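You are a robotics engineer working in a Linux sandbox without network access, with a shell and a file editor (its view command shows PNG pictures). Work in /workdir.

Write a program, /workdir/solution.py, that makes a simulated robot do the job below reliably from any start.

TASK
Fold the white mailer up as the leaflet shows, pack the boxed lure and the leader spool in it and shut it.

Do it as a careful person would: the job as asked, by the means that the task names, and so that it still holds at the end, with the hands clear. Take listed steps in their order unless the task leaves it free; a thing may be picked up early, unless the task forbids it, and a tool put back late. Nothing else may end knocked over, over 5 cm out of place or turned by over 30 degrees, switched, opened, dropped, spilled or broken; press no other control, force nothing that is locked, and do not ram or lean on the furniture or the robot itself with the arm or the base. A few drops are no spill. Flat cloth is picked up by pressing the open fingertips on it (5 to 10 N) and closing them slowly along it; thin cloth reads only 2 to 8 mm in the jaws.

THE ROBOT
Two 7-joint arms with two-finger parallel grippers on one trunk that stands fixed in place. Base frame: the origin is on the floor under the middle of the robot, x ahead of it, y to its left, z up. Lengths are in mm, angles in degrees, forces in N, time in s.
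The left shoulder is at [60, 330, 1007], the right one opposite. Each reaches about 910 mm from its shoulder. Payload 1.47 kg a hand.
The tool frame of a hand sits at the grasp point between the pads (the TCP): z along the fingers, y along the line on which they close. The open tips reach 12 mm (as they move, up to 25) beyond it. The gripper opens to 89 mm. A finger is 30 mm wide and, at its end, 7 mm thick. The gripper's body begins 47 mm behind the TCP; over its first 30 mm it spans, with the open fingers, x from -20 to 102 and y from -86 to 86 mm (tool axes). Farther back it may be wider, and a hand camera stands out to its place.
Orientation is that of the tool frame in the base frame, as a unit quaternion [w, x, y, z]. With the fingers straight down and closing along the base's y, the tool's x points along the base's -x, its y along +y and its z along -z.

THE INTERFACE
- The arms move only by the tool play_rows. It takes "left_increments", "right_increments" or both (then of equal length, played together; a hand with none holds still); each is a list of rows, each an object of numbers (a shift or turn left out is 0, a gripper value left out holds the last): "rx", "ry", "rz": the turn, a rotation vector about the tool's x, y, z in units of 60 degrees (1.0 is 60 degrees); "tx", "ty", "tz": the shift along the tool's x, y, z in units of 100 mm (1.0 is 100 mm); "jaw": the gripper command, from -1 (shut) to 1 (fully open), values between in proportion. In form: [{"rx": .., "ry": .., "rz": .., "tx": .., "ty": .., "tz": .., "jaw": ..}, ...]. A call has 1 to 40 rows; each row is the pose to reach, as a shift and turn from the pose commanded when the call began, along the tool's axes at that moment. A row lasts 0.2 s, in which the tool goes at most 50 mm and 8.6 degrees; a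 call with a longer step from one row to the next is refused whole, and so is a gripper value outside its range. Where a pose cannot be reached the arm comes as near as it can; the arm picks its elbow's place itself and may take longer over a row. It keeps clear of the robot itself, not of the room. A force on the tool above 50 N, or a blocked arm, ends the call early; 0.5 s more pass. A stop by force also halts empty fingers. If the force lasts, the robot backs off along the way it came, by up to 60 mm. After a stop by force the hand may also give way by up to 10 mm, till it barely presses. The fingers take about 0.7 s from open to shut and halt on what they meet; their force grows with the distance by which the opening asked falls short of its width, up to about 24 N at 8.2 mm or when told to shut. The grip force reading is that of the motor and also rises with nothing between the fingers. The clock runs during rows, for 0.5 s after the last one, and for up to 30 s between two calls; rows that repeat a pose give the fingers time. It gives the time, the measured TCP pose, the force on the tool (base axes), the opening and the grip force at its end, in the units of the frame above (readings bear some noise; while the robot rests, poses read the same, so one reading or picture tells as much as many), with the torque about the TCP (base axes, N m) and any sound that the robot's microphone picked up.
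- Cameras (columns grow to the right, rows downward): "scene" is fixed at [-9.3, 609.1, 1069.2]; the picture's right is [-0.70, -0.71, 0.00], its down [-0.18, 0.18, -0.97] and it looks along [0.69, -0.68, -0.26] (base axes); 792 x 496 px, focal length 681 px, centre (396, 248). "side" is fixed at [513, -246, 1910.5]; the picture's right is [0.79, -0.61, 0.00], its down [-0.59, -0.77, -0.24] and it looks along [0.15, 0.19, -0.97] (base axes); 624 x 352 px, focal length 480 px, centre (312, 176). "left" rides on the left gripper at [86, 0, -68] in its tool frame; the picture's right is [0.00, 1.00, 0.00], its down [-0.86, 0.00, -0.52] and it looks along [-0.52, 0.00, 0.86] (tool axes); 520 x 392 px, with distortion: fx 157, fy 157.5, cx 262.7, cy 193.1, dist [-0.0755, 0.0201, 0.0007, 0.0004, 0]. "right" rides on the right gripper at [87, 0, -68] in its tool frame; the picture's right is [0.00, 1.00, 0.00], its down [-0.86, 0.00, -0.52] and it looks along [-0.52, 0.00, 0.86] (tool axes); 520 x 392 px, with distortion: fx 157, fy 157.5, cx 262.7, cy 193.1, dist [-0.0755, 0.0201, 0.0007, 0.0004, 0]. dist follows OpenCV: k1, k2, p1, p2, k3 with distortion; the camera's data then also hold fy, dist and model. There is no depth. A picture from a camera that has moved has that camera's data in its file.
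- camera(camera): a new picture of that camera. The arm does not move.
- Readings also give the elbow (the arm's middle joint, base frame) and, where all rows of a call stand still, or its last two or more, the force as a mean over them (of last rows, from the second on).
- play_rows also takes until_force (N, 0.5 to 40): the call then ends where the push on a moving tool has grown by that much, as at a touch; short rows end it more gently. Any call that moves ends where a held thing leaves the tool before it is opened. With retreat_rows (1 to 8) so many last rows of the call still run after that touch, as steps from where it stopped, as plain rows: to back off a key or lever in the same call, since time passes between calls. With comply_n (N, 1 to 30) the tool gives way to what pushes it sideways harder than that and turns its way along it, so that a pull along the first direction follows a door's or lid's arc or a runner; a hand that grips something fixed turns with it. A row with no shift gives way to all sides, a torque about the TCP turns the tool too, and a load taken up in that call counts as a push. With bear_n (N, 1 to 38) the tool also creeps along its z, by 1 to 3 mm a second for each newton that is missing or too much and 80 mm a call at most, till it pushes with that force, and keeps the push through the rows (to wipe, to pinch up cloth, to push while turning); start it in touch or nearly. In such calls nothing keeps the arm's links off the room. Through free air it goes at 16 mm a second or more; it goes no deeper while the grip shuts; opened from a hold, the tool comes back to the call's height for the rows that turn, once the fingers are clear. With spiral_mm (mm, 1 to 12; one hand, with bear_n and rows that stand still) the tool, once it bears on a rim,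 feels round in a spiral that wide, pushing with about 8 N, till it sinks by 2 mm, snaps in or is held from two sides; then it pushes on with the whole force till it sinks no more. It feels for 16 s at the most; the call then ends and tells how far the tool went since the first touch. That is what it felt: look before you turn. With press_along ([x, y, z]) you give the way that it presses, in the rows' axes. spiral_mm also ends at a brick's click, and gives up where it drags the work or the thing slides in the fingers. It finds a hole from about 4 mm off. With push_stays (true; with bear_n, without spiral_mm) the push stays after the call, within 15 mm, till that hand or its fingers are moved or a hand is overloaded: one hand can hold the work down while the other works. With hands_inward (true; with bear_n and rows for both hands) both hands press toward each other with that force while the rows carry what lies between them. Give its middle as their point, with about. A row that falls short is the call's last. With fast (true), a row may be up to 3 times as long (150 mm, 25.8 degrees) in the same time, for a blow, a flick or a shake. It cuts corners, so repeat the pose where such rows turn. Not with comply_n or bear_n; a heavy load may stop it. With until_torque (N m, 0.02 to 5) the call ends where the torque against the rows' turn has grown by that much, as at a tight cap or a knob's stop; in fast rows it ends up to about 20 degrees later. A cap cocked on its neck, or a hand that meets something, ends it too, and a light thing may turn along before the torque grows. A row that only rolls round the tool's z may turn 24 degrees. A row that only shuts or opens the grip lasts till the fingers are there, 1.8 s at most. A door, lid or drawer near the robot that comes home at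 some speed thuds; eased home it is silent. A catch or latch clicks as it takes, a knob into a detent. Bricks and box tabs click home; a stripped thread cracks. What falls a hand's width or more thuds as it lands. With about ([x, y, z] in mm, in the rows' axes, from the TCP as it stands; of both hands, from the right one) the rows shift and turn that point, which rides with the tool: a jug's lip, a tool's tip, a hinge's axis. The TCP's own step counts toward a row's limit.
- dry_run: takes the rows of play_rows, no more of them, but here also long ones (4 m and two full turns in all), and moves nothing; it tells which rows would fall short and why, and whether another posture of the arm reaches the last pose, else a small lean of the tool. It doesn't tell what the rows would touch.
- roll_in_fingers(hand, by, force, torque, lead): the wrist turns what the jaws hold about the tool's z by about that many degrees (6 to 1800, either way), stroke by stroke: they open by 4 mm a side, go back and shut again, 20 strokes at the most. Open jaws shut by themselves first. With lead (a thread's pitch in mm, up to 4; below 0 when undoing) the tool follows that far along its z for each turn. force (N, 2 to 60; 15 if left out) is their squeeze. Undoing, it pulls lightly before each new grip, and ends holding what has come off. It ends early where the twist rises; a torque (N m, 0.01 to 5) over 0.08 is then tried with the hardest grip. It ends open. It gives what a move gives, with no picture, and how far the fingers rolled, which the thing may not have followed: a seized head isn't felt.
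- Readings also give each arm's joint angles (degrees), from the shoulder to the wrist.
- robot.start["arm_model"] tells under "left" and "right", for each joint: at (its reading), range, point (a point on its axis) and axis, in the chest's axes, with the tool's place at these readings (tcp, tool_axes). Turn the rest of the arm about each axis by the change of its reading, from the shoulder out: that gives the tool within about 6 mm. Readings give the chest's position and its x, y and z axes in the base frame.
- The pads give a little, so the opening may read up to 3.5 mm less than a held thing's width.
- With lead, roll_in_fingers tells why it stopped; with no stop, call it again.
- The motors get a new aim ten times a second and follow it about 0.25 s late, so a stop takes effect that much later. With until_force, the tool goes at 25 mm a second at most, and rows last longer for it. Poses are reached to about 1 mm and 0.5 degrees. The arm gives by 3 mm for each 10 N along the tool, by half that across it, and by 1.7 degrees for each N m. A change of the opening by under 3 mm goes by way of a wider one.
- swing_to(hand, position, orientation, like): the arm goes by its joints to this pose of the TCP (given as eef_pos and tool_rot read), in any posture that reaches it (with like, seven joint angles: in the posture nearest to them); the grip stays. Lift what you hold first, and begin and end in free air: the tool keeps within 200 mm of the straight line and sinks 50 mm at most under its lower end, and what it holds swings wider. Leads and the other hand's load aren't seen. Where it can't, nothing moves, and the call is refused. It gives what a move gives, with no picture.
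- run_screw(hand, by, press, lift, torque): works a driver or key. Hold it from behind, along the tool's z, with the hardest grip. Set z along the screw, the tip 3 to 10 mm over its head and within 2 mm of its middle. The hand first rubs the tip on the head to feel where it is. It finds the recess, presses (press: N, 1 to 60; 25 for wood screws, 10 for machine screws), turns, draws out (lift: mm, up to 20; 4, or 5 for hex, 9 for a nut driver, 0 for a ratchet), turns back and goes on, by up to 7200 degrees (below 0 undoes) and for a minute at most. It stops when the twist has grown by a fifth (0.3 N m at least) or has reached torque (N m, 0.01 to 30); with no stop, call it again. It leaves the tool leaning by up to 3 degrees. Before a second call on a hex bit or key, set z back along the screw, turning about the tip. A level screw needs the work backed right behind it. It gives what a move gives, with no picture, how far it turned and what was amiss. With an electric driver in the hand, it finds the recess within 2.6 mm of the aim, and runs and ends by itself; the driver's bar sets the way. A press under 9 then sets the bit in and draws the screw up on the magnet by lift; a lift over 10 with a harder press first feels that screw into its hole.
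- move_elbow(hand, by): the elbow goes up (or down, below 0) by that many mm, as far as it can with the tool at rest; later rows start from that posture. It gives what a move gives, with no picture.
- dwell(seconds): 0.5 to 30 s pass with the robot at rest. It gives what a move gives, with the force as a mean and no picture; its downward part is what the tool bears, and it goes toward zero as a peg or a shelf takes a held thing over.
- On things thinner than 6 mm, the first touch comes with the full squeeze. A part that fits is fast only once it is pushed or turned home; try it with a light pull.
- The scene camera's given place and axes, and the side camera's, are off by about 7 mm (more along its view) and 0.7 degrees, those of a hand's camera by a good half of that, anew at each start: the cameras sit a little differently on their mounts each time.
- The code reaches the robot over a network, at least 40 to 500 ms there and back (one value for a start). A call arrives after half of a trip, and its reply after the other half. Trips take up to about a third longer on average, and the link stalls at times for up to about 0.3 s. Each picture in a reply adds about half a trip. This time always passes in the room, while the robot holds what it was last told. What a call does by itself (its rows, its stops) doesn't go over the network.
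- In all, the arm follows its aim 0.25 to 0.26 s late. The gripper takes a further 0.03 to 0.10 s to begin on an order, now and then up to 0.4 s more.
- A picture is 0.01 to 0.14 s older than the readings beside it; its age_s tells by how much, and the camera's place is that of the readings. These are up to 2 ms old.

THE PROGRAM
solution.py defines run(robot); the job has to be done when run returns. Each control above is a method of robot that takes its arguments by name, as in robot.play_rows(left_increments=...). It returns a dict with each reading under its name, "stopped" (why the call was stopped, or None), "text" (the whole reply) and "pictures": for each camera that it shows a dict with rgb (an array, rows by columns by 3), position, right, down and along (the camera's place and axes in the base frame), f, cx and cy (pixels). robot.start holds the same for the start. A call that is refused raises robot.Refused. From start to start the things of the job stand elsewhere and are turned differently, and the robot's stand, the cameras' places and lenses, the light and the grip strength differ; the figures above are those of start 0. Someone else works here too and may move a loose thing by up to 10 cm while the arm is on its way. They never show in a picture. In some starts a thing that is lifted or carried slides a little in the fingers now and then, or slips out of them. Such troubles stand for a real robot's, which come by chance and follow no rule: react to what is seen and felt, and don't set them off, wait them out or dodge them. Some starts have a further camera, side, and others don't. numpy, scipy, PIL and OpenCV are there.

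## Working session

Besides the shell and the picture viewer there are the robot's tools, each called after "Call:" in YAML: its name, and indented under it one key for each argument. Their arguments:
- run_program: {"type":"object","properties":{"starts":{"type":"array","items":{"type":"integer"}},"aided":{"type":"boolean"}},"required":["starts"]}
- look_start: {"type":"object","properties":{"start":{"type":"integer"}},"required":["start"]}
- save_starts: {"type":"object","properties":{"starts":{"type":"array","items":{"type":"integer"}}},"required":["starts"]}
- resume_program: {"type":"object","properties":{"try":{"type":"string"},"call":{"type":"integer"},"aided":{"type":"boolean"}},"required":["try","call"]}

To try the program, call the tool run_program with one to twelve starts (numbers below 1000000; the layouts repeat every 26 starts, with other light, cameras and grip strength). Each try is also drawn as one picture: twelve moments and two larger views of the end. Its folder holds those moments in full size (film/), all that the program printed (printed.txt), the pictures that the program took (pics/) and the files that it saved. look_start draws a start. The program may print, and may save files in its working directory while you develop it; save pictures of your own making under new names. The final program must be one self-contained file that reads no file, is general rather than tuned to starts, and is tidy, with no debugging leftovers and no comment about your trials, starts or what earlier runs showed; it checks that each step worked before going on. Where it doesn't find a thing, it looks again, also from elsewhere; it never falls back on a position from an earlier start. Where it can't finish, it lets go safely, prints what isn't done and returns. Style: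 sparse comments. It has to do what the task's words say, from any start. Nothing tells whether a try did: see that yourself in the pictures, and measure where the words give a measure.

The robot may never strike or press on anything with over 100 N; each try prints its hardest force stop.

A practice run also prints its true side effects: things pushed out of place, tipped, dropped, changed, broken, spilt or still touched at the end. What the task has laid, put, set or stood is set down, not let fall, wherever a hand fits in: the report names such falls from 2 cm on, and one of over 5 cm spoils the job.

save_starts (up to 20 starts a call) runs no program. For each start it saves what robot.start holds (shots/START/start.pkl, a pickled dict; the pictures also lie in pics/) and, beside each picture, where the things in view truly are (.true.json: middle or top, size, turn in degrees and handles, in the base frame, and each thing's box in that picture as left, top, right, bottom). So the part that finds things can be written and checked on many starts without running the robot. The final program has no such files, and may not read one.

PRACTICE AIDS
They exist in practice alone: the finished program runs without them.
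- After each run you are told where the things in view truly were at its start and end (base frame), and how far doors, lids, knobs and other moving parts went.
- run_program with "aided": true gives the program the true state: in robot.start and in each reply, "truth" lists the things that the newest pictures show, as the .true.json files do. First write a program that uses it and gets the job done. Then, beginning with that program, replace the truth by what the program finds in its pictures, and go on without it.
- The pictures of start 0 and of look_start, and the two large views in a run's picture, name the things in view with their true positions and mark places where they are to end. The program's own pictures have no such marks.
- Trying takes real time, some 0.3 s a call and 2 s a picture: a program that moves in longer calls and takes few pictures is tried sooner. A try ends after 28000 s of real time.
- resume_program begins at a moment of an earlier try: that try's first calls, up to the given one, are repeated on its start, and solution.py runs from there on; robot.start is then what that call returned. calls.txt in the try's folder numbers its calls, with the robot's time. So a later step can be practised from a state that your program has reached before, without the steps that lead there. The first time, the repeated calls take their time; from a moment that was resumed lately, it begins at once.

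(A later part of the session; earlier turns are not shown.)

```bash
cd /workdir; cat dev/fold.py; cat dev/dbg.py
```

```text
# ---------------------------------------------------------------- folding, packing and shutting

def on_wall(a, r, hinge):
    """Distance from the middle and height of a point on the outer face of a wall that is raised by a."""
    return hinge + r * cos(a) + CARD / 2 * sin(a), CARD / 2 + r * sin(a) - CARD / 2 * cos(a)


def on_lid(back, lid, r, d=0):
    """The point r along the lid and d on its inner side, and the lid's axes (along, left, inner side)."""
    R = turn_y(-back - lid)
    return np.array([WALL_X + HEIGHT * cos(back), 0, CARD / 2 + HEIGHT * sin(back)]) + R @ [r, 0, d], R


class Job(Layout):
    """A crease springs back by about half, so each is bent well past the angle that it is to keep."""

    def fold_front(self, h, _):
        def at(a, r=49):
            x, z = on_wall(a, r, WALL_X)
            return pose(-x, 45, z, (-30, 10), -180, edge=-1)
        self.reach(h, at(-22, 90))
        self.go(h, [at(a) for a in span(-25, 45, 7)], speed=8, rest=2)
        self.go(h, [at(a) for a in span(45, 150, 10)], speed=10, rest=3)
        self.go(h, [at(a) for a in span(146, 66, 12)] + [shifted(at(66), x=-25), shifted(at(66), x=-25, z=100)], speed=25)

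    def break_back(self, h, attempt):
        """A pad lifts the flat lid's edge by friction, so that a fingertip fits under it afterwards."""
        def at(a, into, twist=0):
            x, y = np.array([WALL_X + 162 * cos(a), 102]) - into * np.array([cos(18), sin(18)])
            return pose(x, y, 162 * sin(a) - .5, turn_z(18)[:2, :2] @ [5, twist], 108, 70, pad=-1)
        into = (6, 8, 5, 10)[attempt]
        self.reach(h, shifted(at(0, -6), z=12), 110)
        self.go(h, [at(0, -6), at(0, -6), at(0, into)], speed=3, rest=2)
        self.go(h, [at(4.5, into), at(4.5, into, 28)], speed=5, turn=5, rest=2)
        self.go(h, [at(a, into, 28) for a in span(5, 64, 3.5)], speed=11, rest=2)
        off = at(30, -15, 28)
        self.go(h, [at(a, 2, 28) for a in span(64, 30, 6)] + [off, shifted(off, y=90, z=30)], speed=25)

    def flip_back(self, h, _):
        def at(a, out=0):
            r, drop, y = (np.interp(a, [70, 95, 115, 135, 146], v) for v in
                          ([167, 150, 135, 90, 50], [18, 0, 0, 0, 0], [97, 97, 70, 30, 10]))
            return pose(WALL_X + r * cos(a) + out, y, r * sin(a) - drop + 2, (0, 20), 0, edge=-1)
        first = np.clip(self.state['back'] - 3, 14, 17)
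        self.go(h, [shifted(at(first, 15), y=90, z=50), shifted(at(first, 15), y=60), at(first, 15)], rest=1)
        self.go(h, [at(a) for a in span(first, 150, 5.5)], speed=25, rest=2)
        self.go(h, [at(166)], speed=4, rest=12)
        self.go(h, [at(175)], speed=2, rest=28)
        self.go(h, [at(a) for a in span(166, 88, 6)] + [at(88, 20), shifted(at(88, 20), y=120)], speed=30)

    def fold_ear(self, h, end):
        """end is 1 for the back wall's ear and -1 for the front wall's."""
        def at(a, gap=0):
            lean = (np.interp(a, [10, 100, 135], [0, -24, -28]), np.interp(a, [60, 135], [40, 32])) if end > 0 else (0, 15)
            r = np.interp(a, [30, 110], [43, 37])
            normal = np.array([end * cos(a), sin(a), 0])
            clear = np.abs(normal @ axes(pose(0, 0, 0, lean, 90))[:, :2]) @ [15, 6.5] + CARD / 2 + gap
            x, y, _ = [end * (WALL_X + 2 - r * sin(a)), EAR_Y + r * cos(a), 0] + clear * normal
            return pose(x, y, 20, lean, 90)
        first = -40 if end > 0 else -5
        start, off = shifted(at(first), x=22 * end, y=-6 * (end > 0)), shifted(at(60, 20), y=30)
        self.reach(h, shifted(start, y=60 if end > 0 else 0))
        self.go(h, [start] + [at(a) for a in span(first, 145, 14)], speed=12, rest=2)
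        self.go(h, [at(a) for a in span(145, 60, 15)] + [at(60, 20), off, shifted(off, z=130)], speed=30)

    def fold_ears(self, h, _):
        for end in (1, -1):
            self.fold_ear(h, end)
        return True

    def break_side(self, h, _):
        """A pad lifts the flat edge by friction till the top crease gives; then the jaws raise the whole side."""
        def walk(a, into, twist=0):
            r = EDGE_Y - SIDE_Y - into
            return pose(-15, SIDE_Y + r * cos(a), r * sin(a) - .5, (twist, 10), 0, 46, pad=1)

        def under(y, z):
            return pose(-15, y, z, (8, 14), 0, 46, pad=1)

        def lift(a, w=0):
            lean = np.interp(a, [45, 74], [10, -3])
            return pose(-15, SIDE_Y + HEIGHT * cos(a) + 3 + .6 * lean, HEIGHT * sin(a) + 35, (8, lean), 0, w, pad=1)
        self.reach(h, shifted(walk(0, -9), z=12))
        self.go(h, [walk(0, -9), walk(0, -9), walk(0, 5)], speed=3, rest=2)
        self.go(h, [walk(5, 6.5), walk(5, 6.5, 25), walk(12, 7.5, 25), walk(20, 8, 22), walk(28, 9.5, 17)], speed=6, turn=5, rest=2)
        self.go(h, [walk(32, 16, 15), walk(36, 27, 12)], speed=7, rest=2)
        self.go(h, [under(205, 62), under(235, 45), under(230, 10)], speed=14, rest=1)
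        self.go(h, [under(214, 10), under(204, 26), under(186, 36)], speed=7, rest=2)
        self.go(h, [lift(4, 22), lift(4)], speed=8, rest=3)
        self.go(h, [lift(a) for a in span(4, 74, 6)], speed=7, rest=2)
        self.go(h, [lift(a) for a in span(74, 36, 8)] + [shifted(lift(36, 30), y=10)] * 2, speed=10)
        self.go(h, [shifted(lift(36, 46), y=28, z=45), shifted(lift(36, 46), y=60, z=60)])

    def roll_side(self, h, _):
        """Raise the side, roll its inner wall over the ears and squeeze till both tabs click. Tells whether they did."""
        def lift(a):
            return pose(-2, *on_wall(a, 55, SIDE_Y), (0, np.interp(a, [42, 75], [45, 35])), -90, 50, pad=1, edge=1)

        def roll(a, r, lean, az, w):
            y, z = on_wall(90 + a, r, np.interp(a, [70, 120], [91, 88]))
            return pose(np.interp(az, [-180, -90], [-8, -2]), y + 4 * (a < 85) * -cos(az), z + 63, (0, lean), az, w, pad=1, edge=-sin(az))

        def clamp(z, w):
            return pose(-8, SIDE_Y + CARD / 2 - max(w, 9) / 2, z, (0, 0), -180, w)
        self.reach(h, shifted(lift(26), y=75, z=8), 110)
        self.go(h, [shifted(lift(26), y=40)] + [lift(a) for a in span(26, 90, 8)], speed=10, rest=2)
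        self.arms.sounds = ''
        for steps in ([(0, 5, 35, -90, 50), (18, 15, 35, -90, 50), (32, 22, 32, -90, 50), (45, 27, 28, -90, 50)],
                      [(58, 32, 20, -90, 52), (70, 36, 10, -100, 54)], [(82, 41, 8, -180, 58)],
                      [(92, 43, 6, -180, 58), (110, 45, 3, -180, 51)], [(135, 48, 0, -180, 42), (155, 54, 0, -180, 31)]):
            self.go(h, [roll(*step) for step in steps], speed=6, rest=2)
        for way in ([clamp(8, w) for w in (27, 20, 14, 9)], [clamp(8, 4)] * 3 + [clamp(1, 4)], [clamp(-5, 4)]):
            self.go(h, way, speed=2, rest=3)
        free = shifted(clamp(8, 0), y=-3, w=30)
        self.go(h, [clamp(8, 4), free, free, shifted(free, z=70)], speed=12, rest=1)
        if self.arms.sounds.count('click') < 2:
            self.go(h, [clamp(z, 0) for z in (78, 78, 78, 68, 62, 57)], speed=3, rest=3)
        self.rise(h)
        return self.arms.sounds.count('click') >= 2

    def raise_walls(self):
        angle = self.state
        self.work(LEFT, self.on_floor, self.fold_front, {'front': 74}, lambda _: angle['front'] > 50)
        self.work(LEFT, self.on_floor, self.break_back, {'back': 22, 'lid': 0}, lambda _: angle['back'] > 14)
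        self.work(LEFT, self.on_flap, self.flip_back, {'back': 97, 'lid': 0, 'front': 60, 'left back ear': -40, 'right back ear': -40},
                  lambda _: angle['back'] > 65)
        self.draw_box(LEFT, self.sight.edge + 162)

    def make_side(self, h):
        angle = self.state
        back, front, outer, top, inner = (f'{NAME[h]} {k}' for k in ('back ear', 'front ear', 'outer', 'top', 'inner'))
        locked = {outer: 89.6, top: 81, inner: 98}
        self.work(h, self.on_front, self.fold_ears, {back: 77, front: 77, 'back': 88},
                  lambda swept: swept and min(angle[back], angle[front]) > 40)
        self.work(h, self.on_front, self.break_side, {outer: 33, top: 27, inner: 4}, lambda _: angle[outer] > 15)
        self.work(h, self.on_front, self.roll_side, locked, lambda clicked: clicked or angle[outer] > 84 and angle[top] + angle[inner] > 165)
        angle.update({**locked, back: 90, front: 90})
        for crease in (back, front, *locked):
            del self.slack[crease]

    def pick(self, item):
        """Look from above, look again just before the fingers go down, and grip. Tells the hand."""
        for _ in range(6):
            h = self.park(item)

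            def over(z, w=item.width + 30):
                place = self.places[item.name]
                az = 30 + wrap(h * place.heading - 30, 180) if item is LURE else -140
                return pose(*place.origin + [0, 0, z], az=h * az, w=w)
            self.turn_to(h, over(0))
            self.arms.go(h, [over(117), over(67)], speed=35)
            if self.still_there(h, item, 6) and not self.arms.touch({h: [over(40), over(7)]}, 8):
                self.arms.go(h, [over(7, item.width), over(7, 0)], rest=4)
                if self.carrying(h, item):
                    self.arms.go(h, [over(19, 0)], speed=8)
                    return h
                self.arms.go(h, [over(7)], rest=2)
            self.rise(h, 117)
        raise Failed(f'the {item.name} cannot be gripped')

    def carrying(self, h, item):
        return abs(self.arms.width(h) - item.width) < 5

    def seen_inside(self, h, item):
        for hand in (h, -h):
            place = self.sight.find_item(self.look(hand), item, packed=True)
            if place and np.all(np.abs(self.box.local(place.origin)[:2]) < [WALL_X, SIDE_Y]):
                return place

    def put_in(self, item, x, z, az):
        """Carry the item low beside the box and lower it in by feel. Tells the hand and where the item then lies."""
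        way = [pose(x, 200, 19, az=np.clip(az, -140, 90)), pose(x, 165, 90, az=az), pose(x, 0, 90, az=az)]
        for _ in range(4):
            h = self.pick(item)
            self.look(-h)
            self.go(h, way, speed=20)
            if self.carrying(h, item):
                self.arms.touch({h: [self.box.pose(pose(x, 0, z, az=az), h)]}, 8)
            landed = self.carrying(h, item) and self.at(h)[2] < 40
            if self.carrying(h, item) and not landed:
                self.go(h, way[::-1] + [shifted(way[0], y=40, z=-11)], speed=15)
            p = shifted(self.at(h), w=item.width + 9)
            self.go(h, [p], rest=3)
            self.go(h, [shifted(p, z=25), shifted(p, x=-25, z=100)], speed=12)
            seen = self.seen_inside(h, item)
            if seen or landed:
                return h, seen
            self.find(item)
        raise Failed(f'the {item.name} cannot be put in')

    def push_back(self, h):
        """A fingertip slides the lure to the back wall, where the hand itself has no room."""
        self.holds[-h] = self.on_side
        self.on_side(-h, -20, 30, 12)
        self.reach(h, pose(-40, 0, 50, (12, 0), 90))
        self.go(h, [pose(-47, 0, 26, (12, 0), 90), pose(-46, 0, 14, (12, 0), 90)], speed=5, rest=2)
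        self.go(h, [pose(-28, 0, 12, (3, 0), 90), pose(-10, 0, 12, (-5, 0), 90), pose(4, 0, 13, (-10, 0), 90)], speed=6, rest=2)
        self.go(h, [pose(-5, 0, 16, (-8, 0), 90), pose(-10, 0, 110, (-8, 0), 90), pose(-30, 90, 200, (0, 10), 90)])
        self.let_go(-h)

    def pack_lure(self):
        for h in NAME:
            self.let_go(h)
            self.stand_by(h)
        h, seen = self.put_in(LURE, -13, 19, 90)
        for _ in range(2):
            if not seen or -20 < self.box.local(seen.origin)[0] < 24:
                self.push_back(h)
                seen = self.seen_inside(h, LURE)

    def pack_spool(self):
        self.put_in(SPOOL, -22, 11, -180)

    def break_tuck(self, h, _):
        """Tells whether the flap was still in the jaws when it was bent farthest."""
        def grip(a, w=0):
            crease, R = on_lid(86, -min(a / 8, 8), TUCK_X - LID_X)
            R = R @ turn_y(-a)
            return oriented(crease + R @ [17, 35, 0], R @ turn_y(90) @ axes(pose(0, 0, 0, (0, 42), 90)), 90, w)
        self.reach(h, shifted(grip(0, 50), y=110, z=12), 200)
        self.go(h, [grip(0, 50), grip(0)], speed=15, rest=3)
        self.go(h, [grip(a) for a in span(0, 104, 5)], turn=6, rest=2)
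        bent, off = self.pinching(h), backed(grip(58, 40), 70)
        self.go(h, [grip(a) for a in span(104, 58, 6)] + [grip(58, 40)] * 2 + [off, shifted(off, y=80)], speed=20)
        return bent

    def fold_wing(self, h, _):
        """The lid gives way, so the finger's way is wider than the wing's arc. Tells whether the jaws shut on both."""
        def at(x, y, w=60):
            return pose(x, y, 122, (0, 45), 90, w, pad=1, edge=-1)
        self.reach(h, shifted(at(100, 118), y=45, z=20), 190)
        self.go(h, [at(100, 118), at(80, 118), at(42, 118), at(26, 108), at(20, 95), at(24, 82), at(30, 66, 55),
                    at(42, 52, 40), at(54, 45, 24), at(62, 44, 8)], speed=7, rest=2)
        self.go(h, [at(66, 44, 0)], rest=25)
        flat = self.arms.width(h) > 4.5
        self.go(h, [at(40, 52, 50), at(28, 70, 65), at(22, 95, 70), at(15, 115, 70), shifted(at(15, 155, 70), z=40)], speed=20)
        return flat

    def shut(self, h, _):
        def on_tuck(lid, tuck, r, gap=0):
            crease, R = on_lid(90, lid, TUCK_X - LID_X)
            place = crease + R @ turn_y(-tuck) @ [r, 0, -CARD / 2 - gap]
            return pose(*(place + [np.interp(lid + tuck, [75, 100], [6, 0]), 0, 0]), (-8, 0), 90, 60, pad=1)

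        def across(lid, deeper):
            """One fingertip holds the tuck flap bent, the other lies on the lid."""
            p = on_tuck(lid, np.interp(lid, [4, 25, 66, 78], [112, TUCKED, TUCKED, 104]), np.interp(lid, [35, 60, 78], [38, 31, 20]))
            hinge, R = on_lid(90, lid, 0, -CARD / 2)
            return shifted(p, x=deeper, w=(hinge - p[:3]) @ R[:, 2] / (np.array([cos(8), 0, sin(8)]) @ R[:, 2]))

        def on_top(lid, r):
            return pose(*on_lid(90, lid, r, -CARD / 2)[0], (0, 0), 90, 89, pad=-1)
        lid = np.clip(self.state['lid'] - 6, 0, 44)
        self.reach(h, shifted(on_tuck(lid - 4, 42, 44, 14), y=110), 230)
        self.go(h, [on_tuck(lid - 4, 42, 44, 14)])
        self.go(h, [on_tuck(lid + np.interp(a, [48, 70, 112], [-3, 0, 4]), a, np.interp(a, [48, 70, 112], [44, 43, 38]))
                    for a in span(48, 112, 3.6)], speed=6, rest=2)
        for deeper in (0, 4, 8):
            self.go(h, [across(a, deeper) for a in span(lid + 4, 69, 3)], speed=6, rest=2)
            if self.arms.force(h)[2] < 9:
                break
            lid = 40
            self.go(h, [across(a, deeper) for a in span(69, 44, 3)], speed=6)
        self.go(h, [across(a, deeper) for a in span(69, 78, 3)], speed=6, rest=2)
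        p = across(78, deeper)
        self.go(h, [shifted(p, x=-3, z=4, w=p[6] + 3), on_top(76, 60)], speed=7, rest=2)
        self.go(h, [on_top(a, a - 16) for a in span(76, 93, 3)], speed=4, rest=2)
        self.arms.press(h, 12)
        self.let_go(-h)
        self.rise(h)

    def close(self):
        angle = self.state
        self.draw_box(LEFT, self.sight.edge + 112)
        self.work(RIGHT, self.on_front, self.fold_wing, {'right wing': 102}, bool)
        self.work(LEFT, self.on_front, self.break_tuck, {'tuck': 52}, bool)
        self.work(LEFT, self.on_front, self.fold_wing, {'left wing': 102}, bool)
        self.work(RIGHT, self.on_side, self.shut, {'lid': 90, 'tuck': 88}, lambda _: angle['lid'] > 80 and angle['tuck'] > 72)
        self.stand_by(LEFT)

    def give_up(self):
        """Set down what a hand still carries, then clear both hands."""
        for h in NAME:
            if self.arms.aim[h][6] == 0 and self.arms.width(h) > 30:
                with suppress(Failed):
                    self.arms.touch({h: [shifted(self.arms.aim[h], z=7 - self.at(h)[2])]}, 5)
                    self.arms.go(h, [shifted(self.arms.aim[h], w=self.arms.width(h) + 10)], rest=3)
        with suppress(Failed):
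            self.back_off()


TUCKED = 119


def run(robot):
    job = Job(robot)
    steps = [('lay out the work', job.lay_out),
             ('raise the front and back walls', job.raise_walls),
             ('fold the right side', lambda: job.make_side(RIGHT)),
             ('fold the left side', lambda: job.make_side(LEFT)),
             ('pack the boxed lure', job.pack_lure),
             ('pack the leader spool', job.pack_spool),
             ('shut the lid', job.close)]
    for k, (_, step) in enumerate(steps):
        try:
            step()
        except Failed as problem:
            job.give_up()
            print(f'Stopped: {problem}. Not done: ' + ', '.join(name for name, _ in steps[k:]) + '.')
            return
    print('The mailer is folded, packed and shut.')


# ======== development only
import pickle, sys, time
np.set_printoptions(precision=1, suppress=True, linewidth=200)
OVERRIDE=True
_log=open('log.txt','w',buffering=1)
def log(*a): _log.write(' '.join(str(x) for x in a)+'\n')
def print(*a): log('PRINT',*a); sys.stdout.write(' '.join(map(str,a))+'\n')
TN={'front wall':'front','back wall':'back','lid':'lid','tuck flap':'tuck'}
SH={'front':'F','back':'B','lid':'L','tuck':'T'}
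for _s in ('left','right'):
    for _k,_v,_a in (('front ear','front ear','fe'),('back ear','back ear','be'),('outer wall','outer','o'),('wall top','top','t'),('inner wall','inner','i'),('lid wing','wing','w')):
        TN[_s+' '+_k]=_s+' '+_v; SH[_s+' '+_v]=_s[0]+_a
PARTS={('right inner', 'centre'): [-0.15, -191.21, 1.4], ('right inner', 'pivot'): [-0.32, -161.16, 1.4], ('right top', 'centre'): [-0.12, -158.02, 1.4], ('right top', 'pivot'): [-0.05, -154.37, 1.4], ('right outer', 'centre'): [-0.04, -124.09, 1.4], ('right outer', 'pivot'): [-0.03, -93.28, 1.4], ('right back ear', 'centre'): [88.1, -116.06, 1.4], ('right back ear', 'pivot'): [90.23, -89.94, 1.4], ('right front ear', 'centre'): [-88.26, -116.13, 1.4], ('right front ear', 'pivot'): [-90.54, -89.92, 1.4], ('right wing', 'centre'): [178.08, -104.89, 1.4], ('right wing', 'pivot'): [175.76, -82.1, 1.4], ('back', 'centre'): [89.55, 0.0, 1.4], ('back', 'pivot'): [58.99, 0.0, 1.4], ('front', 'centre'): [-89.31, 0.0, 1.4], ('front', 'pivot'): [-59.04, 0.0, 1.4], ('lid', 'centre'): [177.17, 0.0, 1.4], ('lid', 'pivot'): [119.79, 0.0, 1.4], ('tuck', 'centre'): [261.46, 0.0, 1.4], ('tuck', 'pivot'): [234.25, 0.0, 1.4], ('left wing', 'centre'): [178.08, 104.89, 1.4], ('left wing', 'pivot'): [175.76, 82.1, 1.4], ('left back ear', 'centre'): [88.1, 116.06, 1.4], ('left back ear', 'pivot'): [90.23, 89.94, 1.4], ('left front ear', 'centre'): [-88.26, 116.13, 1.4], ('left front ear', 'pivot'): [-90.54, 89.92, 1.4], ('left top', 'centre'): [-0.12, 158.02, 1.4], ('left top', 'pivot'): [-0.05, 154.37, 1.4], ('left inner', 'centre'): [-0.15, 191.21, 1.4], ('left inner', 'pivot'): [-0.32, 161.16, 1.4], ('left outer', 'centre'): [-0.04, 124.09, 1.4], ('left outer', 'pivot'): [-0.03, 93.28, 1.4]}
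class Spy:
    def __init__(s,r):
        s.r=r; s.start=r.start; s.Refused=r.Refused; s.n=0; s.T={}; s.ang={}; s.shown={}; s.seen=[]; s.take(r.start); s.M=None
    def take(s,rep):
        t=rep.get('truth')
        if t:
            if isinstance(t,dict): t=t.get('things',t)
            s.seen=[x['name'] for x in t]
            for x in t:
                s.T[x['name']]=x
                k=x['name'][13:]
                if k in TN: s.ang[TN[k]]=x['now']
        return rep
    def __getattr__(s,k):
        def f(**kw):
            s.n+=1; r=s.take(getattr(s.r,k)(**kw))
            if r.get('stopped'): log(f'  [{s.n}] STOP',r['stopped'][:110])
            if r.get('heard'): log(f'  [{s.n}] heard',r['heard'])
            return r
        return f
    def truth(s):
        if 'white mailer' not in s.T: return None
        m=s.T['white mailer']; A=[np.zeros(2)];B=[m['centre'][:2]]; F=folded(s.ang)
        for n in s.seen:
            k=TN.get(n[13:])
            if k:
                for w in('centre','pivot'): A.append((F[k][0]@PARTS[k,w]+F[k][1])[:2]); B.append(s.T[n][w][:2])
        A,B=np.array(A),np.array(B,float); h0=m['yaw']+90
        a,b=A-A.mean(0),B-B.mean(0); I=(a**2).sum()/.33**2*np.radians(1)**2
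        h=np.degrees(np.arctan2((a[:,0]*b[:,1]-a[:,1]*b[:,0]).sum(),(a*b).sum())); h=h0+np.clip(wrap(h-h0)*I/(I+1/.29**2),-.5,.5)
        return np.r_[B.mean(0)-turn_z(h)[:2,:2]@A.mean(0),wrap(h)]
JOB=None
def _where():
    f=sys._getframe(2); o=[]
    while f and len(o)<2:
        if f.f_code.co_name not in('move','go','play','_play','run','<lambda>','<listcomp>','work','_look','_w'): o.append(f.f_code.co_name+(f':{f.f_lineno-f.f_code.co_firstlineno}' if not o else ''))
        f=f.f_back
    return '<'.join(o)
def changes():
    s=JOB.arms.robot; o=[]
    for k,v in s.ang.items():
        if abs(v-s.shown.get(k,0))>1.5: o.append(f'{SH[k]}={v:.0f}'); s.shown[k]=v
    m=s.T.get('white mailer')
    if m:
        M=np.array([*m['centre'],wrap(m['yaw']+90),m['tilt']])
        if s.M is None or np.abs(M-s.M).max()>1.1: o.append('M'+str([int(round(x)) for x in M])); s.M=M
    return o
_play0=Arms.play
def _play(self,plan,**kw):
    why=_play0(self,plan,**kw); w=_where(); c=changes()
    if why and not self.reply['stopped']: log('  SHORT',why[:120])
    if c or not w.startswith(('reach','aside','views_from','rise')):
        log(f'[{self.robot.n}] {w}',*[f"{NAME[h][0]}{self.force(h)}w{self.width(h):.0f}" for h in NAME if h in plan or JOB.holds[h]],*c)
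    return why
Arms.play=_play
_view0=Bench.view
def _view(self,h):
    s=self.arms.robot; r={**self.arms.reply,**s.camera(camera=NAME[h])}; pic=dict(r['pictures'][NAME[h]])
    if pic.get('rgb') is not None: pic['rgb']=cv2.imencode('.png',np.ascontiguousarray(pic['rgb']))[1]
    s.last=dict(cam=NAME[h],pic=pic,T=s.T,seen=s.seen,ang=s.ang,state=dict(self.state),where=_where(),bare=None if self.sight.bare is None else np.packbits(self.sight.bare>0),reply={k:v for k,v in r.items() if k not in('pictures','truth','text')})
    pickle.dump(s.last,open(f'view_{s.n:03d}.pkl','wb'))
    return View(h,r,self.state)
Bench.view=_view
def _err(state):
    t=JOB.arms.robot.truth()
    return None if t is None else np.array([state['x']-t[0],state['y']-t[1],wrap(state['heading']-t[2])])
_track0=Sight.track
def _track(self,view,doubts):
    s=JOB.arms.robot; s.last['doubts']=doubts; pickle.dump(s.last,open(f'view_{s.n:03d}.pkl','wb'))
    t=time.time(); ok=_track0(self,view,doubts); e=_err(self.state)
    log(f'[{s.n}] LOOK {view.name[0]}',ok,f'{self.overlap[0]:.2f} {self.overlap[1]} {time.time()-t:.1f}s','err',e,np.array([self.state[k] for k in PLACE]),
        *[f"{SH[k]}={self.state[k]:.0f}"+(f"/{s.ang[k]:.0f}" if k in s.ang else '') for k in doubts if k in PANELS and (doubts[k]>10 or abs(self.state[k]-s.ang.get(k,self.state[k]))>4)],*changes())
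    if OVERRIDE and e is not None:
        if not ok or np.any(abs(e)>[2.5,2.5,1.3]): log('   OVERRIDE place'); self.state.update(zip(PLACE,s.truth())); ok=True
        for k in doubts:
            if k in s.ang and abs(self.state[k]-s.ang[k])>12: log('   OVERRIDE',k); self.state[k]=s.ang[k]
    return ok
Sight.track=_track
_item0=Sight.find_item
def _item(self,view,item,packed=False):
    f=_item0(self,view,item,packed); t=JOB.arms.robot.T.get(item.name)
    log('   item',item.name,view.name[0],packed,f and f'{f.origin[:2]} {f.heading:.0f}','true',t and (t['centre'],t['yaw']))
    return f
Sight.find_item=_item
def _after(cls,name,say):
    f0=getattr(cls,name)
    def _w(self,*a,**k):
        r=f0(self,*a,**k); log(f'[{JOB.arms.robot.n}] {name.upper()}',say(self,r,*a)); return r
    setattr(cls,name,_w)
_after(Layout,'find_blank',lambda s,r,*a:f"{np.array([s.state[k] for k in PLACE])} err {_err(s.state)}")
_after(Layout,'calibrate',lambda s,r:f"err {_err(s.state)} {np.array([v for k,v in s.state.items() if isinstance(k,tuple)])}")
_after(Layout,'feel_table',lambda s,r,h:f"{s.state['z']:.2f}")
_after(Layout,'survey',lambda s,r:f"edge {s.sight.edge}")
_after(Layout,'berth',lambda s,r,h,item,z:f"{item.name} {r}")
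_init0=Job.__init__
def _init(self,robot):
    global JOB; JOB=self; _init0(self,Spy(robot))
Job.__init__=_init
```

```bash
cd /workdir/runs; for s in 208 210 211 213 216 218 219 223 228 229; do echo == $s $(grep -c OVERRIDE 057_start$s/log.txt) $(grep -c LOOK 057_start$s/log.txt) $(grep SURVEY 057_start$s/log.txt) $(grep FEEL 057_start$s/log.txt); grep CALIB 057_start$s/log.txt; grep -E "PRINT|STOP|SHORT" 057_start$s/log.txt | cut -c1-110 | grep -v "until_force" | sort | uniq -c | sort -rn | head -4; done
```

```text
== 208 6 31 [12] SURVEY edge 432.0 [12] FEEL_TABLE 739.90
[56] CALIBRATE err [-0.4 -0.3  0. ] [ 0.2 -0.4 -0.1  8.4 -2.1  6.5 -0.4  0.2  0.1 -0.9  1.8 10.6]
      1 PRINT The mailer is folded, packed and shut.
      1   [25] STOP stopped in row 4 (right hand): the force on the tool changed by as much as was asked; the commande
      1   [16] STOP stopped in row 4 (left hand): the force on the tool changed by as much as was asked; the commanded
      1   [111] STOP stopped in row 6 (left hand): the held thing left the tool; the commanded pose is now the measure
== 210 11 31 [13] SURVEY edge 432.0 [13] FEEL_TABLE 739.90
[84] CALIBRATE err [ 0.1  0.3 -0. ] [ 0.1  0.1 -0.2 -3.4  4.5 13.7 -0.1 -0.3 -0.3 -4.1 -0.4  3.3]
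      1 PRINT The mailer is folded, packed and shut.
      1   [325] STOP stopped in row 6 (right hand): the held thing left the tool; the commanded pose is now the measur
      1   [25] STOP stopped in row 4 (right hand): the force on the tool changed by as much as was asked; the commande
      1   [216] STOP stopped in row 14 (left hand): the held thing left the tool; the commanded pose is now the measur
== 211 0 0 [13] SURVEY edge 480.0 [13] FEEL_TABLE 740.10
      1 PRINT Stopped: the boxed lure cannot be moved. Not done: lay out the work, raise the front and back walls, fol
      1   [10] STOP stopped in row 13 (left hand): the force on the tool changed by as much as was asked; the commande
== 213 13 31 [13] SURVEY edge 432.0 [13] FEEL_TABLE 739.80
[85] CALIBRATE err [-0.2 -0.2  0. ] [ 0.1 -0.4  0.3 -0.4 -3.7 -1.9 -0.3 -0.4 -0.2 -0.8 -2.7  3.9]
      1 PRINT The mailer is folded, packed and shut.
      1   [322] STOP stopped in row 8 (right hand): the held thing left the tool; the commanded pose is now the measur
      1   [26] STOP stopped in row 4 (right hand): the force on the tool changed by as much as was asked; the commande
      1   [17] STOP stopped in row 4 (left hand): the force on the tool changed by as much as was asked; the commanded
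== 216 7 34 [12] SURVEY edge 432.0 [12] FEEL_TABLE 739.80
[105] CALIBRATE err [-0.3  0.1  0. ] [-0.1 -0.5  0.5  3.9  0.6  3.4  0.6  0.1  0.5  6.2 -1.  -5. ]
      1 PRINT The mailer is folded, packed and shut.
      1   [372] STOP stopped in row 7 (right hand): the held thing left the tool; the commanded pose is now the measur
      1   [274] STOP stopped in row 3 (left hand): the force on the tool changed by as much as was asked; the commande
      1   [261] STOP stopped in row 10 (left hand): the held thing left the tool; the commanded pose is now the measur
== 218 6 31 [12] SURVEY edge 432.0 [12] FEEL_TABLE 739.70
[56] CALIBRATE err [-0.2 -0.1  0.1] [-0.1  0.3 -0.2  2.3  0.9  4.1 -0.2 -0.1 -0.2 -0.3 -0.2  5.4]
      1 PRINT The mailer is folded, packed and shut.
      1   [25] STOP stopped in row 4 (right hand): the force on the tool changed by as much as was asked; the commande
      1   [189] STOP stopped in row 14 (left hand): the held thing left the tool; the commanded pose is now the measur
      1   [16] STOP stopped in row 3 (left hand): the force on the tool changed by as much as was asked; the commanded
== 219 11 31 [12] SURVEY edge 428.0 [12] FEEL_TABLE 739.90
[62] CALIBRATE err [ 0.6  0.3 -0. ] [ 0.1  0.1 -0.2 -1.7 -2.1 -2.4 -0.2 -0.7 -0.1  2.6  1.6  9.8]
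      1 PRINT The mailer is folded, packed and shut.
      1   [31] STOP stopped in row 4 (right hand): the force on the tool changed by as much as was asked; the commande
      1   [16] STOP stopped in row 4 (left hand): the force on the tool changed by as much as was asked; the commanded
      1   [10] STOP stopped in row 12 (right hand): the force on the tool changed by as much as was asked; the command
== 223 8 31 [13] SURVEY edge 428.0 [13] FEEL_TABLE 739.80
[55] CALIBRATE err [-0.3  0.  -0. ] [ 0.5  0.4 -0.3 -0.6  1.6  1.7 -0.3  0.   0.   1.6  1.5 -0.6]
      1 PRINT The mailer is folded, packed and shut.
      1   [292] STOP stopped in row 7 (right hand): the held thing left the tool; the commanded pose is now the measur
      1   [17] STOP stopped in row 4 (right hand): the force on the tool changed by as much as was asked; the commande
      1   [10] STOP stopped in row 12 (left hand): the force on the tool changed by as much as was asked; the commande
== 228 12 16 [12] SURVEY edge 436.0 [12] FEEL_TABLE 739.80
[68] CALIBRATE err [0.1 0.2 0.1] [-0.1 -0.3  0.1  1.3 -1.6  2.6 -0.2 -0.2  0.1  5.4 -0.3 12.7]
      3 PRINT backing off: a move was stopped again and again
      1 PRINT Stopped: the right outer will not stay folded. Not done: fold the right side, fold the left side, pack t
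      1   [277] STOP stopped in row 3 (right hand): the held thing left the tool; the commanded pose is now the measur
      1   [276] STOP stopped in row 3 (right hand): the held thing left the tool; the commanded pose is now the measur
== 229 0 9 [12] SURVEY edge 484.0 [12] FEEL_TABLE 739.80
[69] CALIBRATE err [ 0.3  0.2 -0.1] [ 0.1 -0.4  0.4  4.5  2.9 -3.3  0.1 -0.1 -0.2 -1.6  0.2 -1.8]
      4 PRINT backing off: left hand out of reach, approached as far as the arm can: row 7 (row 7: the arm is stretche
      4   SHORT left hand out of reach, approached as far as the arm can: row 7 (row 7: the arm is stretched; short by
      1 PRINT Stopped: the back will not stay folded. Not done: raise the front and back walls, fold the right side, f
      1   [24] STOP stopped in row 4 (right hand): the force on the tool changed by as much as was asked; the commande
```

```bash
cd /workdir/runs; cut -c1-170 057_start211/log.txt | head -70
```

```text
[3] views_from:1<survey l[ 0.5 -0.1  0.7]w89 r[0.  0.1 0.5]w89 M[685, 36, 741, 177, 0]
[8] FIND_BLANK [688.   43.6 177.2] err [ 2.7  7.6 -0. ]
[9] feel_table:2<survey l[ 0.9 -0.4  0. ]w0
  [10] STOP stopped in row 13 (left hand): the force on the tool changed by as much as was asked; the commanded pose now l
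[10] touch:4<feel_table l[-0.1  0.2  0.5]w0
[11] press:6<feel_table l[-0.3 -0.4  2.8]w0
[12] press:6<feel_table l[-1.5 -0.3  4.7]w0
[13] FEEL_TABLE 740.10
   item boxed lure l False None true ([873.0, 406.0, 749.0], -95.0)
   item boxed lure r False None true ([873.0, 406.0, 749.0], -95.0)
   item boxed lure l False [869. 398.] 81 true ([873.0, 406.0, 749.0], -95.0)
   item leader spool l False None true ([724.0, -275.0, 748.0], -3.0)
   item leader spool r False [ 725. -273.] 0 true ([724.0, -275.0, 748.0], -3.0)
[13] SURVEY edge 480.0
[13] BERTH boxed lure [696.  396.  740.1]
[14] drag:7<park l[-0.5 -0.2 -0.3]w0
   item boxed lure l False None true ([873.0, 406.0, 749.0], -95.0)
   item boxed lure l False None true ([873.0, 406.0, 749.0], -95.0)
   item boxed lure r False None true ([873.0, 406.0, 749.0], -95.0)
   item boxed lure l False [870. 398.] 85 true ([873.0, 406.0, 749.0], -95.0)
[24] BERTH boxed lure [696.  396.  740.1]
[25] drag:7<park l[-0.2 -0.6  0.5]w0
   item boxed lure l False None true ([873.0, 406.0, 749.0], -95.0)
   item boxed lure l False None true ([873.0, 406.0, 749.0], -95.0)
   item boxed lure r False None true ([873.0, 406.0, 749.0], -95.0)
   item boxed lure l False [868. 397.] 81 true ([873.0, 406.0, 749.0], -95.0)
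[35] BERTH boxed lure [696.  396.  740.1]
[36] drag:7<park l[-0.1  0.7 -0.5]w0
   item boxed lure l False None true ([873.0, 406.0, 749.0], -95.0)
   item boxed lure l False None true ([873.0, 406.0, 749.0], -95.0)
   item boxed lure r False None true ([873.0, 406.0, 749.0], -95.0)
   item boxed lure l False [868. 398.] 81 true ([873.0, 406.0, 749.0], -95.0)
[46] BERTH boxed lure [696.  396.  740.1]
[47] drag:7<park l[-0.1  0.2 -0.4]w0
   item boxed lure l False None true ([873.0, 406.0, 749.0], -95.0)
   item boxed lure l False None true ([873.0, 406.0, 749.0], -95.0)
   item boxed lure r False None true ([873.0, 406.0, 749.0], -95.0)
   item boxed lure l False [868. 398.] 81 true ([873.0, 406.0, 749.0], -95.0)
[57] BERTH boxed lure [696.  396.  740.1]
[58] drag:7<park l[-0.3  0.7  0. ]w0
   item boxed lure l False None true ([873.0, 406.0, 749.0], -95.0)
   item boxed lure l False None true ([873.0, 406.0, 749.0], -95.0)
   item boxed lure r False None true ([873.0, 406.0, 749.0], -95.0)
   item boxed lure l False [869. 398.] 81 true ([873.0, 406.0, 749.0], -95.0)
[68] BERTH boxed lure [696.  396.  740.1]
[69] drag:7<park l[-0.2 -0.5  1.4]w0
   item boxed lure l False None true ([873.0, 406.0, 749.0], -95.0)
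   item boxed lure l False None true ([873.0, 406.0, 749.0], -95.0)
   item boxed lure r False None true ([873.0, 406.0, 749.0], -95.0)
   item boxed lure l False [868. 398.] 81 true ([873.0, 406.0, 749.0], -95.0)
PRINT Stopped: the boxed lure cannot be moved. Not done: lay out the work, raise the front and back walls, fold the right side, fold the left side, pack the boxed lure, p
```

```bash
cd /workdir/dev; cat vt.py sheet.py; ls ../runs/057_start211 | head -30; cat mk; nproc; free -g
```

```text
"""offline helpers: load dumped views with precise truth"""
import glob,pickle,numpy as np,cv2
from sheet import sheet
np.set_printoptions(precision=2,suppress=True,linewidth=200)
TN={'front wall':'front','back wall':'back','lid':'lid','tuck flap':'tuck'}
for _s in ('left','right'):
    for _k,_v in (('front ear','front ear'),('back ear','back ear'),('outer wall','outer'),('wall top','top'),('inner wall','inner'),('lid wing','wing')): TN[_s+' '+_k]=_s+' '+_v
def load(f):
    d=pickle.load(open(f,'rb')); d['f']=f; return d
def views(run): return [load(f) for f in sorted(glob.glob(f'/workdir/runs/{run}/view_*.pkl'))]
def truth(d):
    """x,y,heading from centre and crease axes of the things seen"""
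    m=d['T']['white mailer']; h0=m['yaw']+90; hs=[]
    for n in d['seen']:
        t=d['T'][n]
        if n[13:] in('front wall','back wall','left outer wall','right outer wall','lid','tuck flap','left wall top','right wall top','left inner wall','right inner wall'):
            a=np.degrees(np.arctan2(t['axis'][1],t['axis'][0])); hs.append((a-h0+45)%90-45)
    h=h0+(np.clip(np.mean(hs),-.5,.5)+np.clip(0,np.mean(hs)-.3,np.mean(hs)+.3))/2 if hs else h0
    h=(h+180)%360-180
    c,s=np.cos(np.radians(h)),np.sin(np.radians(h)); P=[m['centre'][:2]]
    for n,(x,y) in {'front wall':(-59,0),'back wall':(59,0),'left outer wall':(0,93.2),'right outer wall':(0,-93.2)}.items():
        if 'white mailer '+n in d['seen']: p=d['T']['white mailer '+n]['pivot']; P.append([p[0]-c*x+s*y,p[1]-s*x-c*y])
    return np.r_[np.mean(P,0),h]
for _f in ('core','model','see'): exec(open(f'/workdir/dev/{_f}.py').read())
HAND={'left':1,'right':-1}
def mkview(d,S): return View(HAND[d['cam']],{**d['reply'],'pictures':{d['cam']:d['pic']}},S.state)
def draw(S,v,k=0,z=2,crop=None):
    v.aim(S.state)
    im=cv2.resize(np.uint8(np.clip(v.rgb*(.65+.35*v.clear[...,None]),0,255)),None,fx=z,fy=z,interpolation=cv2.INTER_CUBIC)
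    c,_=cv2.findContours(np.uint8(cv2.resize(v.clear,None,fx=z,fy=z)>.5),cv2.RETR_LIST,cv2.CHAIN_APPROX_NONE); cv2.drawContours(im,c,-1,(255,0,255),1)
    P=lambda uv:np.int32(((uv+.5)*z-.5)*16)
    al=[]
    for R,t,c in zip(*placed(S.state),CORNERS): uv=v.project(c@R.T+t); al.append(uv); cv2.polylines(im,[P(uv)],True,(0,120,255),1,cv2.LINE_AA,4)
    if hasattr(S,'dbg') and k is not None:
        E,r,_=S.dbg; o=sum(len(e[0]) for e in E[:k])
        for uv,e in zip(E[k][2],r[o:]): cv2.circle(im,tuple(P(uv)),20,(0,255,0) if abs(e)<1 else (255,0,0),-1,cv2.LINE_AA,4)
    if crop:
        al=np.clip(np.vstack(al),0,[520,392]); m=(al.min(0)+al.max(0))/2*z
        x0=int(np.clip(m[0]-crop[0]/2,0,im.shape[1]-crop[0])); y0=int(np.clip(m[1]-crop[1]/2,0,im.shape[0]-crop[1])); im=im[y0:y0+crop[1],x0:x0+crop[0]]
    return im
def err(S,d):
    t=truth(d); return np.array([S.state['x']-t[0],S.state['y']-t[1],wrap(S.state['heading']-t[2])])
POSE=('x','y','heading')
def calibrated(run,show=None,verbose=True):
    V=views(run); S=Sight(740.)
    vs=[mkview(d,S) for d in V[:2]]
    sc=S.find_blank(vs); e0=err(S,V[1])
    mount={(n,k):s for n in('left','right') for k,s in MOUNT.items()}
    S.refine(vs,{'x':20,'y':20,'heading':6},dict(S.state)); e1=err(S,V[1])
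    S.map_table(vs)
    cal=[d for d in V if d['cam']!='scene' and abs(d['reply'][d['cam']+'_eef_pos'][2]-942.3)<3 and abs(abs(d['reply'][d['cam']+'_eef_pos'][1])-170)<3][:6]
    if len(cal)<6: return None
    t=truth(cal[-1]); S.state.update(zip(POSE,t+[3,-3,1])); vs=[mkview(d,S) for d in cal]
    S.search(vs[:2],{'x':5,'y':5,'heading':2})
    sg=S.refine(vs,{'x':20,'y':20,'heading':6,**mount},{k:S.state[k] for k in POSE})
    if verbose: print(run,f'{sc:.2f}',e0,e1,'cal',err(S,cal[-1]),S.matched,len(S.dbg[1]),f'{np.median(abs(S.dbg[1]))*1.48:.2f}','bl',np.array(S.dbg[2]),'\n    ',np.array([S.state[k] for k in mount]))
    if show is not None: show+=[draw(S,v,k) for k,v in enumerate(vs)]; S.sg=sg
    return S,V,cal
PARTS=pickle.load(open('/workdir/dev/parts.pkl','rb'))
def truth(d):
    m=d['T']['white mailer']; A=[np.zeros(2)];B=[m['centre'][:2]]; F=folded(d['ang'])
    for n in d['seen']:
        k=TN.get(n[13:])
        if k:
            for w in('centre','pivot'):
                A.append((F[k][0]@PARTS[k,w]+F[k][1])[:2]); B.append(d['T'][n][w][:2])
    A,B=np.array(A),np.array(B,float); h0=m['yaw']+90
    a,b=A-A.mean(0),B-B.mean(0); I=(a**2).sum()/.33**2*np.radians(1)**2
    h=np.degrees(np.arctan2((a[:,0]*b[:,1]-a[:,1]*b[:,0]).sum(),(a*b).sum())); h=h0+np.clip(wrap(h-h0)*I/(I+1/.29**2),-.5,.5)
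    return np.r_[B.mean(0)-turn_z(h)[:2,:2]@A.mean(0),wrap(h)]
RUNS=['056_start110','056_start111','056_start113','056_start115','056_start116','056_start121','056_start128','056_start129','055_start119','055_start126','055_start105','054_start108','054_start114','054_start118']
import sys,pickle,glob,cv2,numpy as np
def sheet(ims,cols,name,labels=None):
    h=max(i.shape[0] for i in ims); w=max(i.shape[1] for i in ims)
    rows=(len(ims)+cols-1)//cols
    S=np.zeros((rows*h,cols*w,3),np.uint8)
    for k,i in enumerate(ims):
        i=np.ascontiguousarray(i if i.ndim==3 else np.dstack([i]*3)).copy()
        if labels: cv2.putText(i,str(labels[k]),(4,14),0,.5,(255,255,0),1)
        S[k//cols*h:k//cols*h+i.shape[0],k%cols*w:k%cols*w+i.shape[1]]=i
    cv2.imwrite(name,S[...,::-1])
if __name__=='__main__':
    fs=sorted(glob.glob(sys.argv[1])); a,b=int(sys.argv[2]),int(sys.argv[3]); fs=fs[a:b]
    ds=[pickle.load(open(f,'rb')) for f in fs]
    ims=[d['pic']['rgb'] if d['cam'] in('left','right') else cv2.resize(d['pic']['rgb'],(520,326)) for d in ds]
    sheet(ims,4,'/workdir/pics/s.png',[f[-24:-4]+' '+d['cam'] for f,d in zip(fs,ds)])
calls.txt
film
film.png
log.txt
pics
printed.txt
solution.py
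view_004.pkl
view_005.pkl
view_007.pkl
view_008.pkl
view_015.pkl
view_020.pkl
view_021.pkl
view_023.pkl
view_024.pkl
view_026.pkl
view_031.pkl
view_032.pkl
view_034.pkl
view_035.pkl
view_037.pkl
view_042.pkl
view_043.pkl
view_045.pkl
view_046.pkl
view_048.pkl
view_053.pkl
view_054.pkl
view_056.pkl
#!/bin/bash
cd /workdir/dev; cat core.py model.py see.py bench.py ready.py fold.py "$@" > ../solution.py
2
               total        used        free      shared  buff/cache   available
Mem:               3           0           3           0           0           3
Swap:              0           0           0
```

```bash
cd /workdir/runs; for s in 208 210 213 216; do echo == $s; grep -B1 OVERRIDE 057_start$s/log.txt | grep -v '^--' | cut -c1-170; done
```

```text
== 208
[261] LOOK r True 0.96 181 0.5s err [-3.2  1.2  0.2] [546.2  11.1   0. ]
   OVERRIDE place
[267] LOOK r True 0.95 183 0.6s err [-2.8  1.8 -0. ] [545.9  11.8  -0.3] rw=135/102
   OVERRIDE place
   OVERRIDE right wing
[282] LOOK l True 0.96 199 0.7s err [-1.5 -1.6 -0.3] [544.6  10.6   0.2] T=55/100
   OVERRIDE tuck
[288] LOOK l True 0.94 233 1.0s err [-1.3 -0.4 -0.2] [545.3  11.    0.1] lw=109/102 T=102/53
   OVERRIDE tuck
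[298] LOOK r True 0.93 193 0.8s err [-2.9  1.7 -0.1] [543.1  12.7  -0.1] rw=106/102 lw=110/102
   OVERRIDE place
== 210
[159] LOOK r True 0.95 184 0.9s err [-0.3  1.9  0. ] [592.5  10.2  -0.4] ro=31/38 rt=47/30 ri=-5/2 rbe=81/75
   OVERRIDE right top
[206] LOOK l True 0.94 171 1.0s err [-1.  -2.1 -0.1] [589.8   9.1  -0.5] lo=34/37 lt=48/29 li=12/3 lbe=82/76 M[591, 11, 741, 0, 0]
   OVERRIDE left top
[242] LOOK l True 0.93 215 0.5s err [-2.7 -1.5 -0.2] [587.5   8.4  -0.7]
   OVERRIDE place
[265] LOOK l True 0.94 215 0.5s err [-3.1 -1.7 -0.4] [587.1   8.7  -0.8]
   OVERRIDE place
[290] LOOK r True 0.79 125 1.1s err [ 5.7 46.5  2.4] [552.4  55.5   2.2] rw=112/102 B=83/88
   OVERRIDE place
[305] LOOK l True 0.93 202 0.7s err [-1.8 -2.1 -0.1] [543.2   7.9  -0.1] T=45/101
   OVERRIDE tuck
[311] LOOK l True 0.92 237 1.0s err [-1.5 -1.6  0.5] [543.5   7.8   0.4] lw=130/102 T=103/53
   OVERRIDE left wing
   OVERRIDE tuck
[314] LOOK r True 0.76 110 2.1s err [ 4.  44.7  3.7] [548.3  54.2   3.6] L=6/-1
   OVERRIDE place
[321] LOOK r True 0.82 82 1.7s err [ 3.2 46.6  1.3] [548.   55.7   1.1] B=77/86 L=11/-1
   OVERRIDE place
[335] LOOK r True 0.84 153 1.7s err [-0.9 46.4  0.4] [544.   55.    0.2] L=87/91 T=80/88
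   OVERRIDE place
== 213
[162] LOOK r True 0.93 196 0.9s err [-0.5  4.2  0. ] [590.9  16.5   0.2] ro=31/32 rt=32/26 ri=13/4 rbe=88/76 rfe=90/84
   OVERRIDE place
   OVERRIDE right back ear
[180] LOOK r True 0.84 168 1.1s err [-0.2  3.6 -0.1] [591.   16.   -0.2] ro=87/90 rt=81/80 ri=98/99 rbe=81/90 rfe=85/90
   OVERRIDE place
[235] LOOK r True 0.90 166 0.5s err [-1.5  3.3 -0.1] [587.7  15.1  -0.1]
   OVERRIDE place
[270] LOOK r True 0.88 185 0.5s err [-2.7  2.7  0.1] [585.7  15.2   0.7]
   OVERRIDE place
[276] LOOK r True 0.87 146 0.5s err [-3.2  1.8  0.3] [585.7  13.3   0.8]
   OVERRIDE place
[281] LOOK r True 0.88 155 0.6s err [-3.   1.9  0.2] [542.1  13.2   0.6]
   OVERRIDE place
[287] LOOK r True 0.84 175 0.6s err [-2.5  1.9 -0. ] [542.3  12.9   0.2] rw=127/102
   OVERRIDE right wing
[302] LOOK l True 0.95 200 0.7s err [-1.7 -1.7  0.2] [541.6  10.1   0.5] T=42/101
   OVERRIDE tuck
[308] LOOK l True 0.92 235 0.9s err [-1.6 -1.4  0.4] [541.8   9.6   0.5] lw=127/102 T=103/53
   OVERRIDE left wing
   OVERRIDE tuck
[311] LOOK r True 0.88 204 0.8s err [-1.9  2.7 -0.7] [541.2  13.7  -0.6] T=57/53 lw=107/102
   OVERRIDE place
[332] LOOK r True 0.85 274 1.0s err [-0.7  3.9 -0.5] [542.5  14.   -0.6] L=86/91 T=81/88 rw=107/102 lw=108/102
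   OVERRIDE place
== 216
[175] LOOK r True 0.97 188 0.9s err [-0.3  0.2  0.1] [590.9   9.    0.2] rbe=87/74 rfe=81/79 B=89/88
   OVERRIDE right back ear
[187] LOOK r True 0.97 195 0.9s err [-0.4  1.4 -0.1] [590.9  10.4  -0.3] ro=32/37 rt=46/28 ri=-4/3
   OVERRIDE right top
[234] LOOK l True 0.95 179 0.9s err [-1.2 -0.9 -0. ] [590.5   9.5  -0.3] lo=33/37 lt=48/27 li=12/5 lbe=83/76
   OVERRIDE left top
[337] LOOK r True 0.95 186 0.6s err [-0.9 -0.2 -0.4] [547.2   9.9  -0.4] rw=123/102
   OVERRIDE right wing
[352] LOOK l True 0.94 187 1.1s err [-0.5 -1.   0.4] [546.6   9.5   1. ] T=41/102 L=-6/-1
   OVERRIDE tuck
[358] LOOK l True 0.92 231 1.3s err [-0.3 -1.   0.4] [546.3   8.6   0.9] lw=122/102 T=102/52
   OVERRIDE left wing
   OVERRIDE tuck
```

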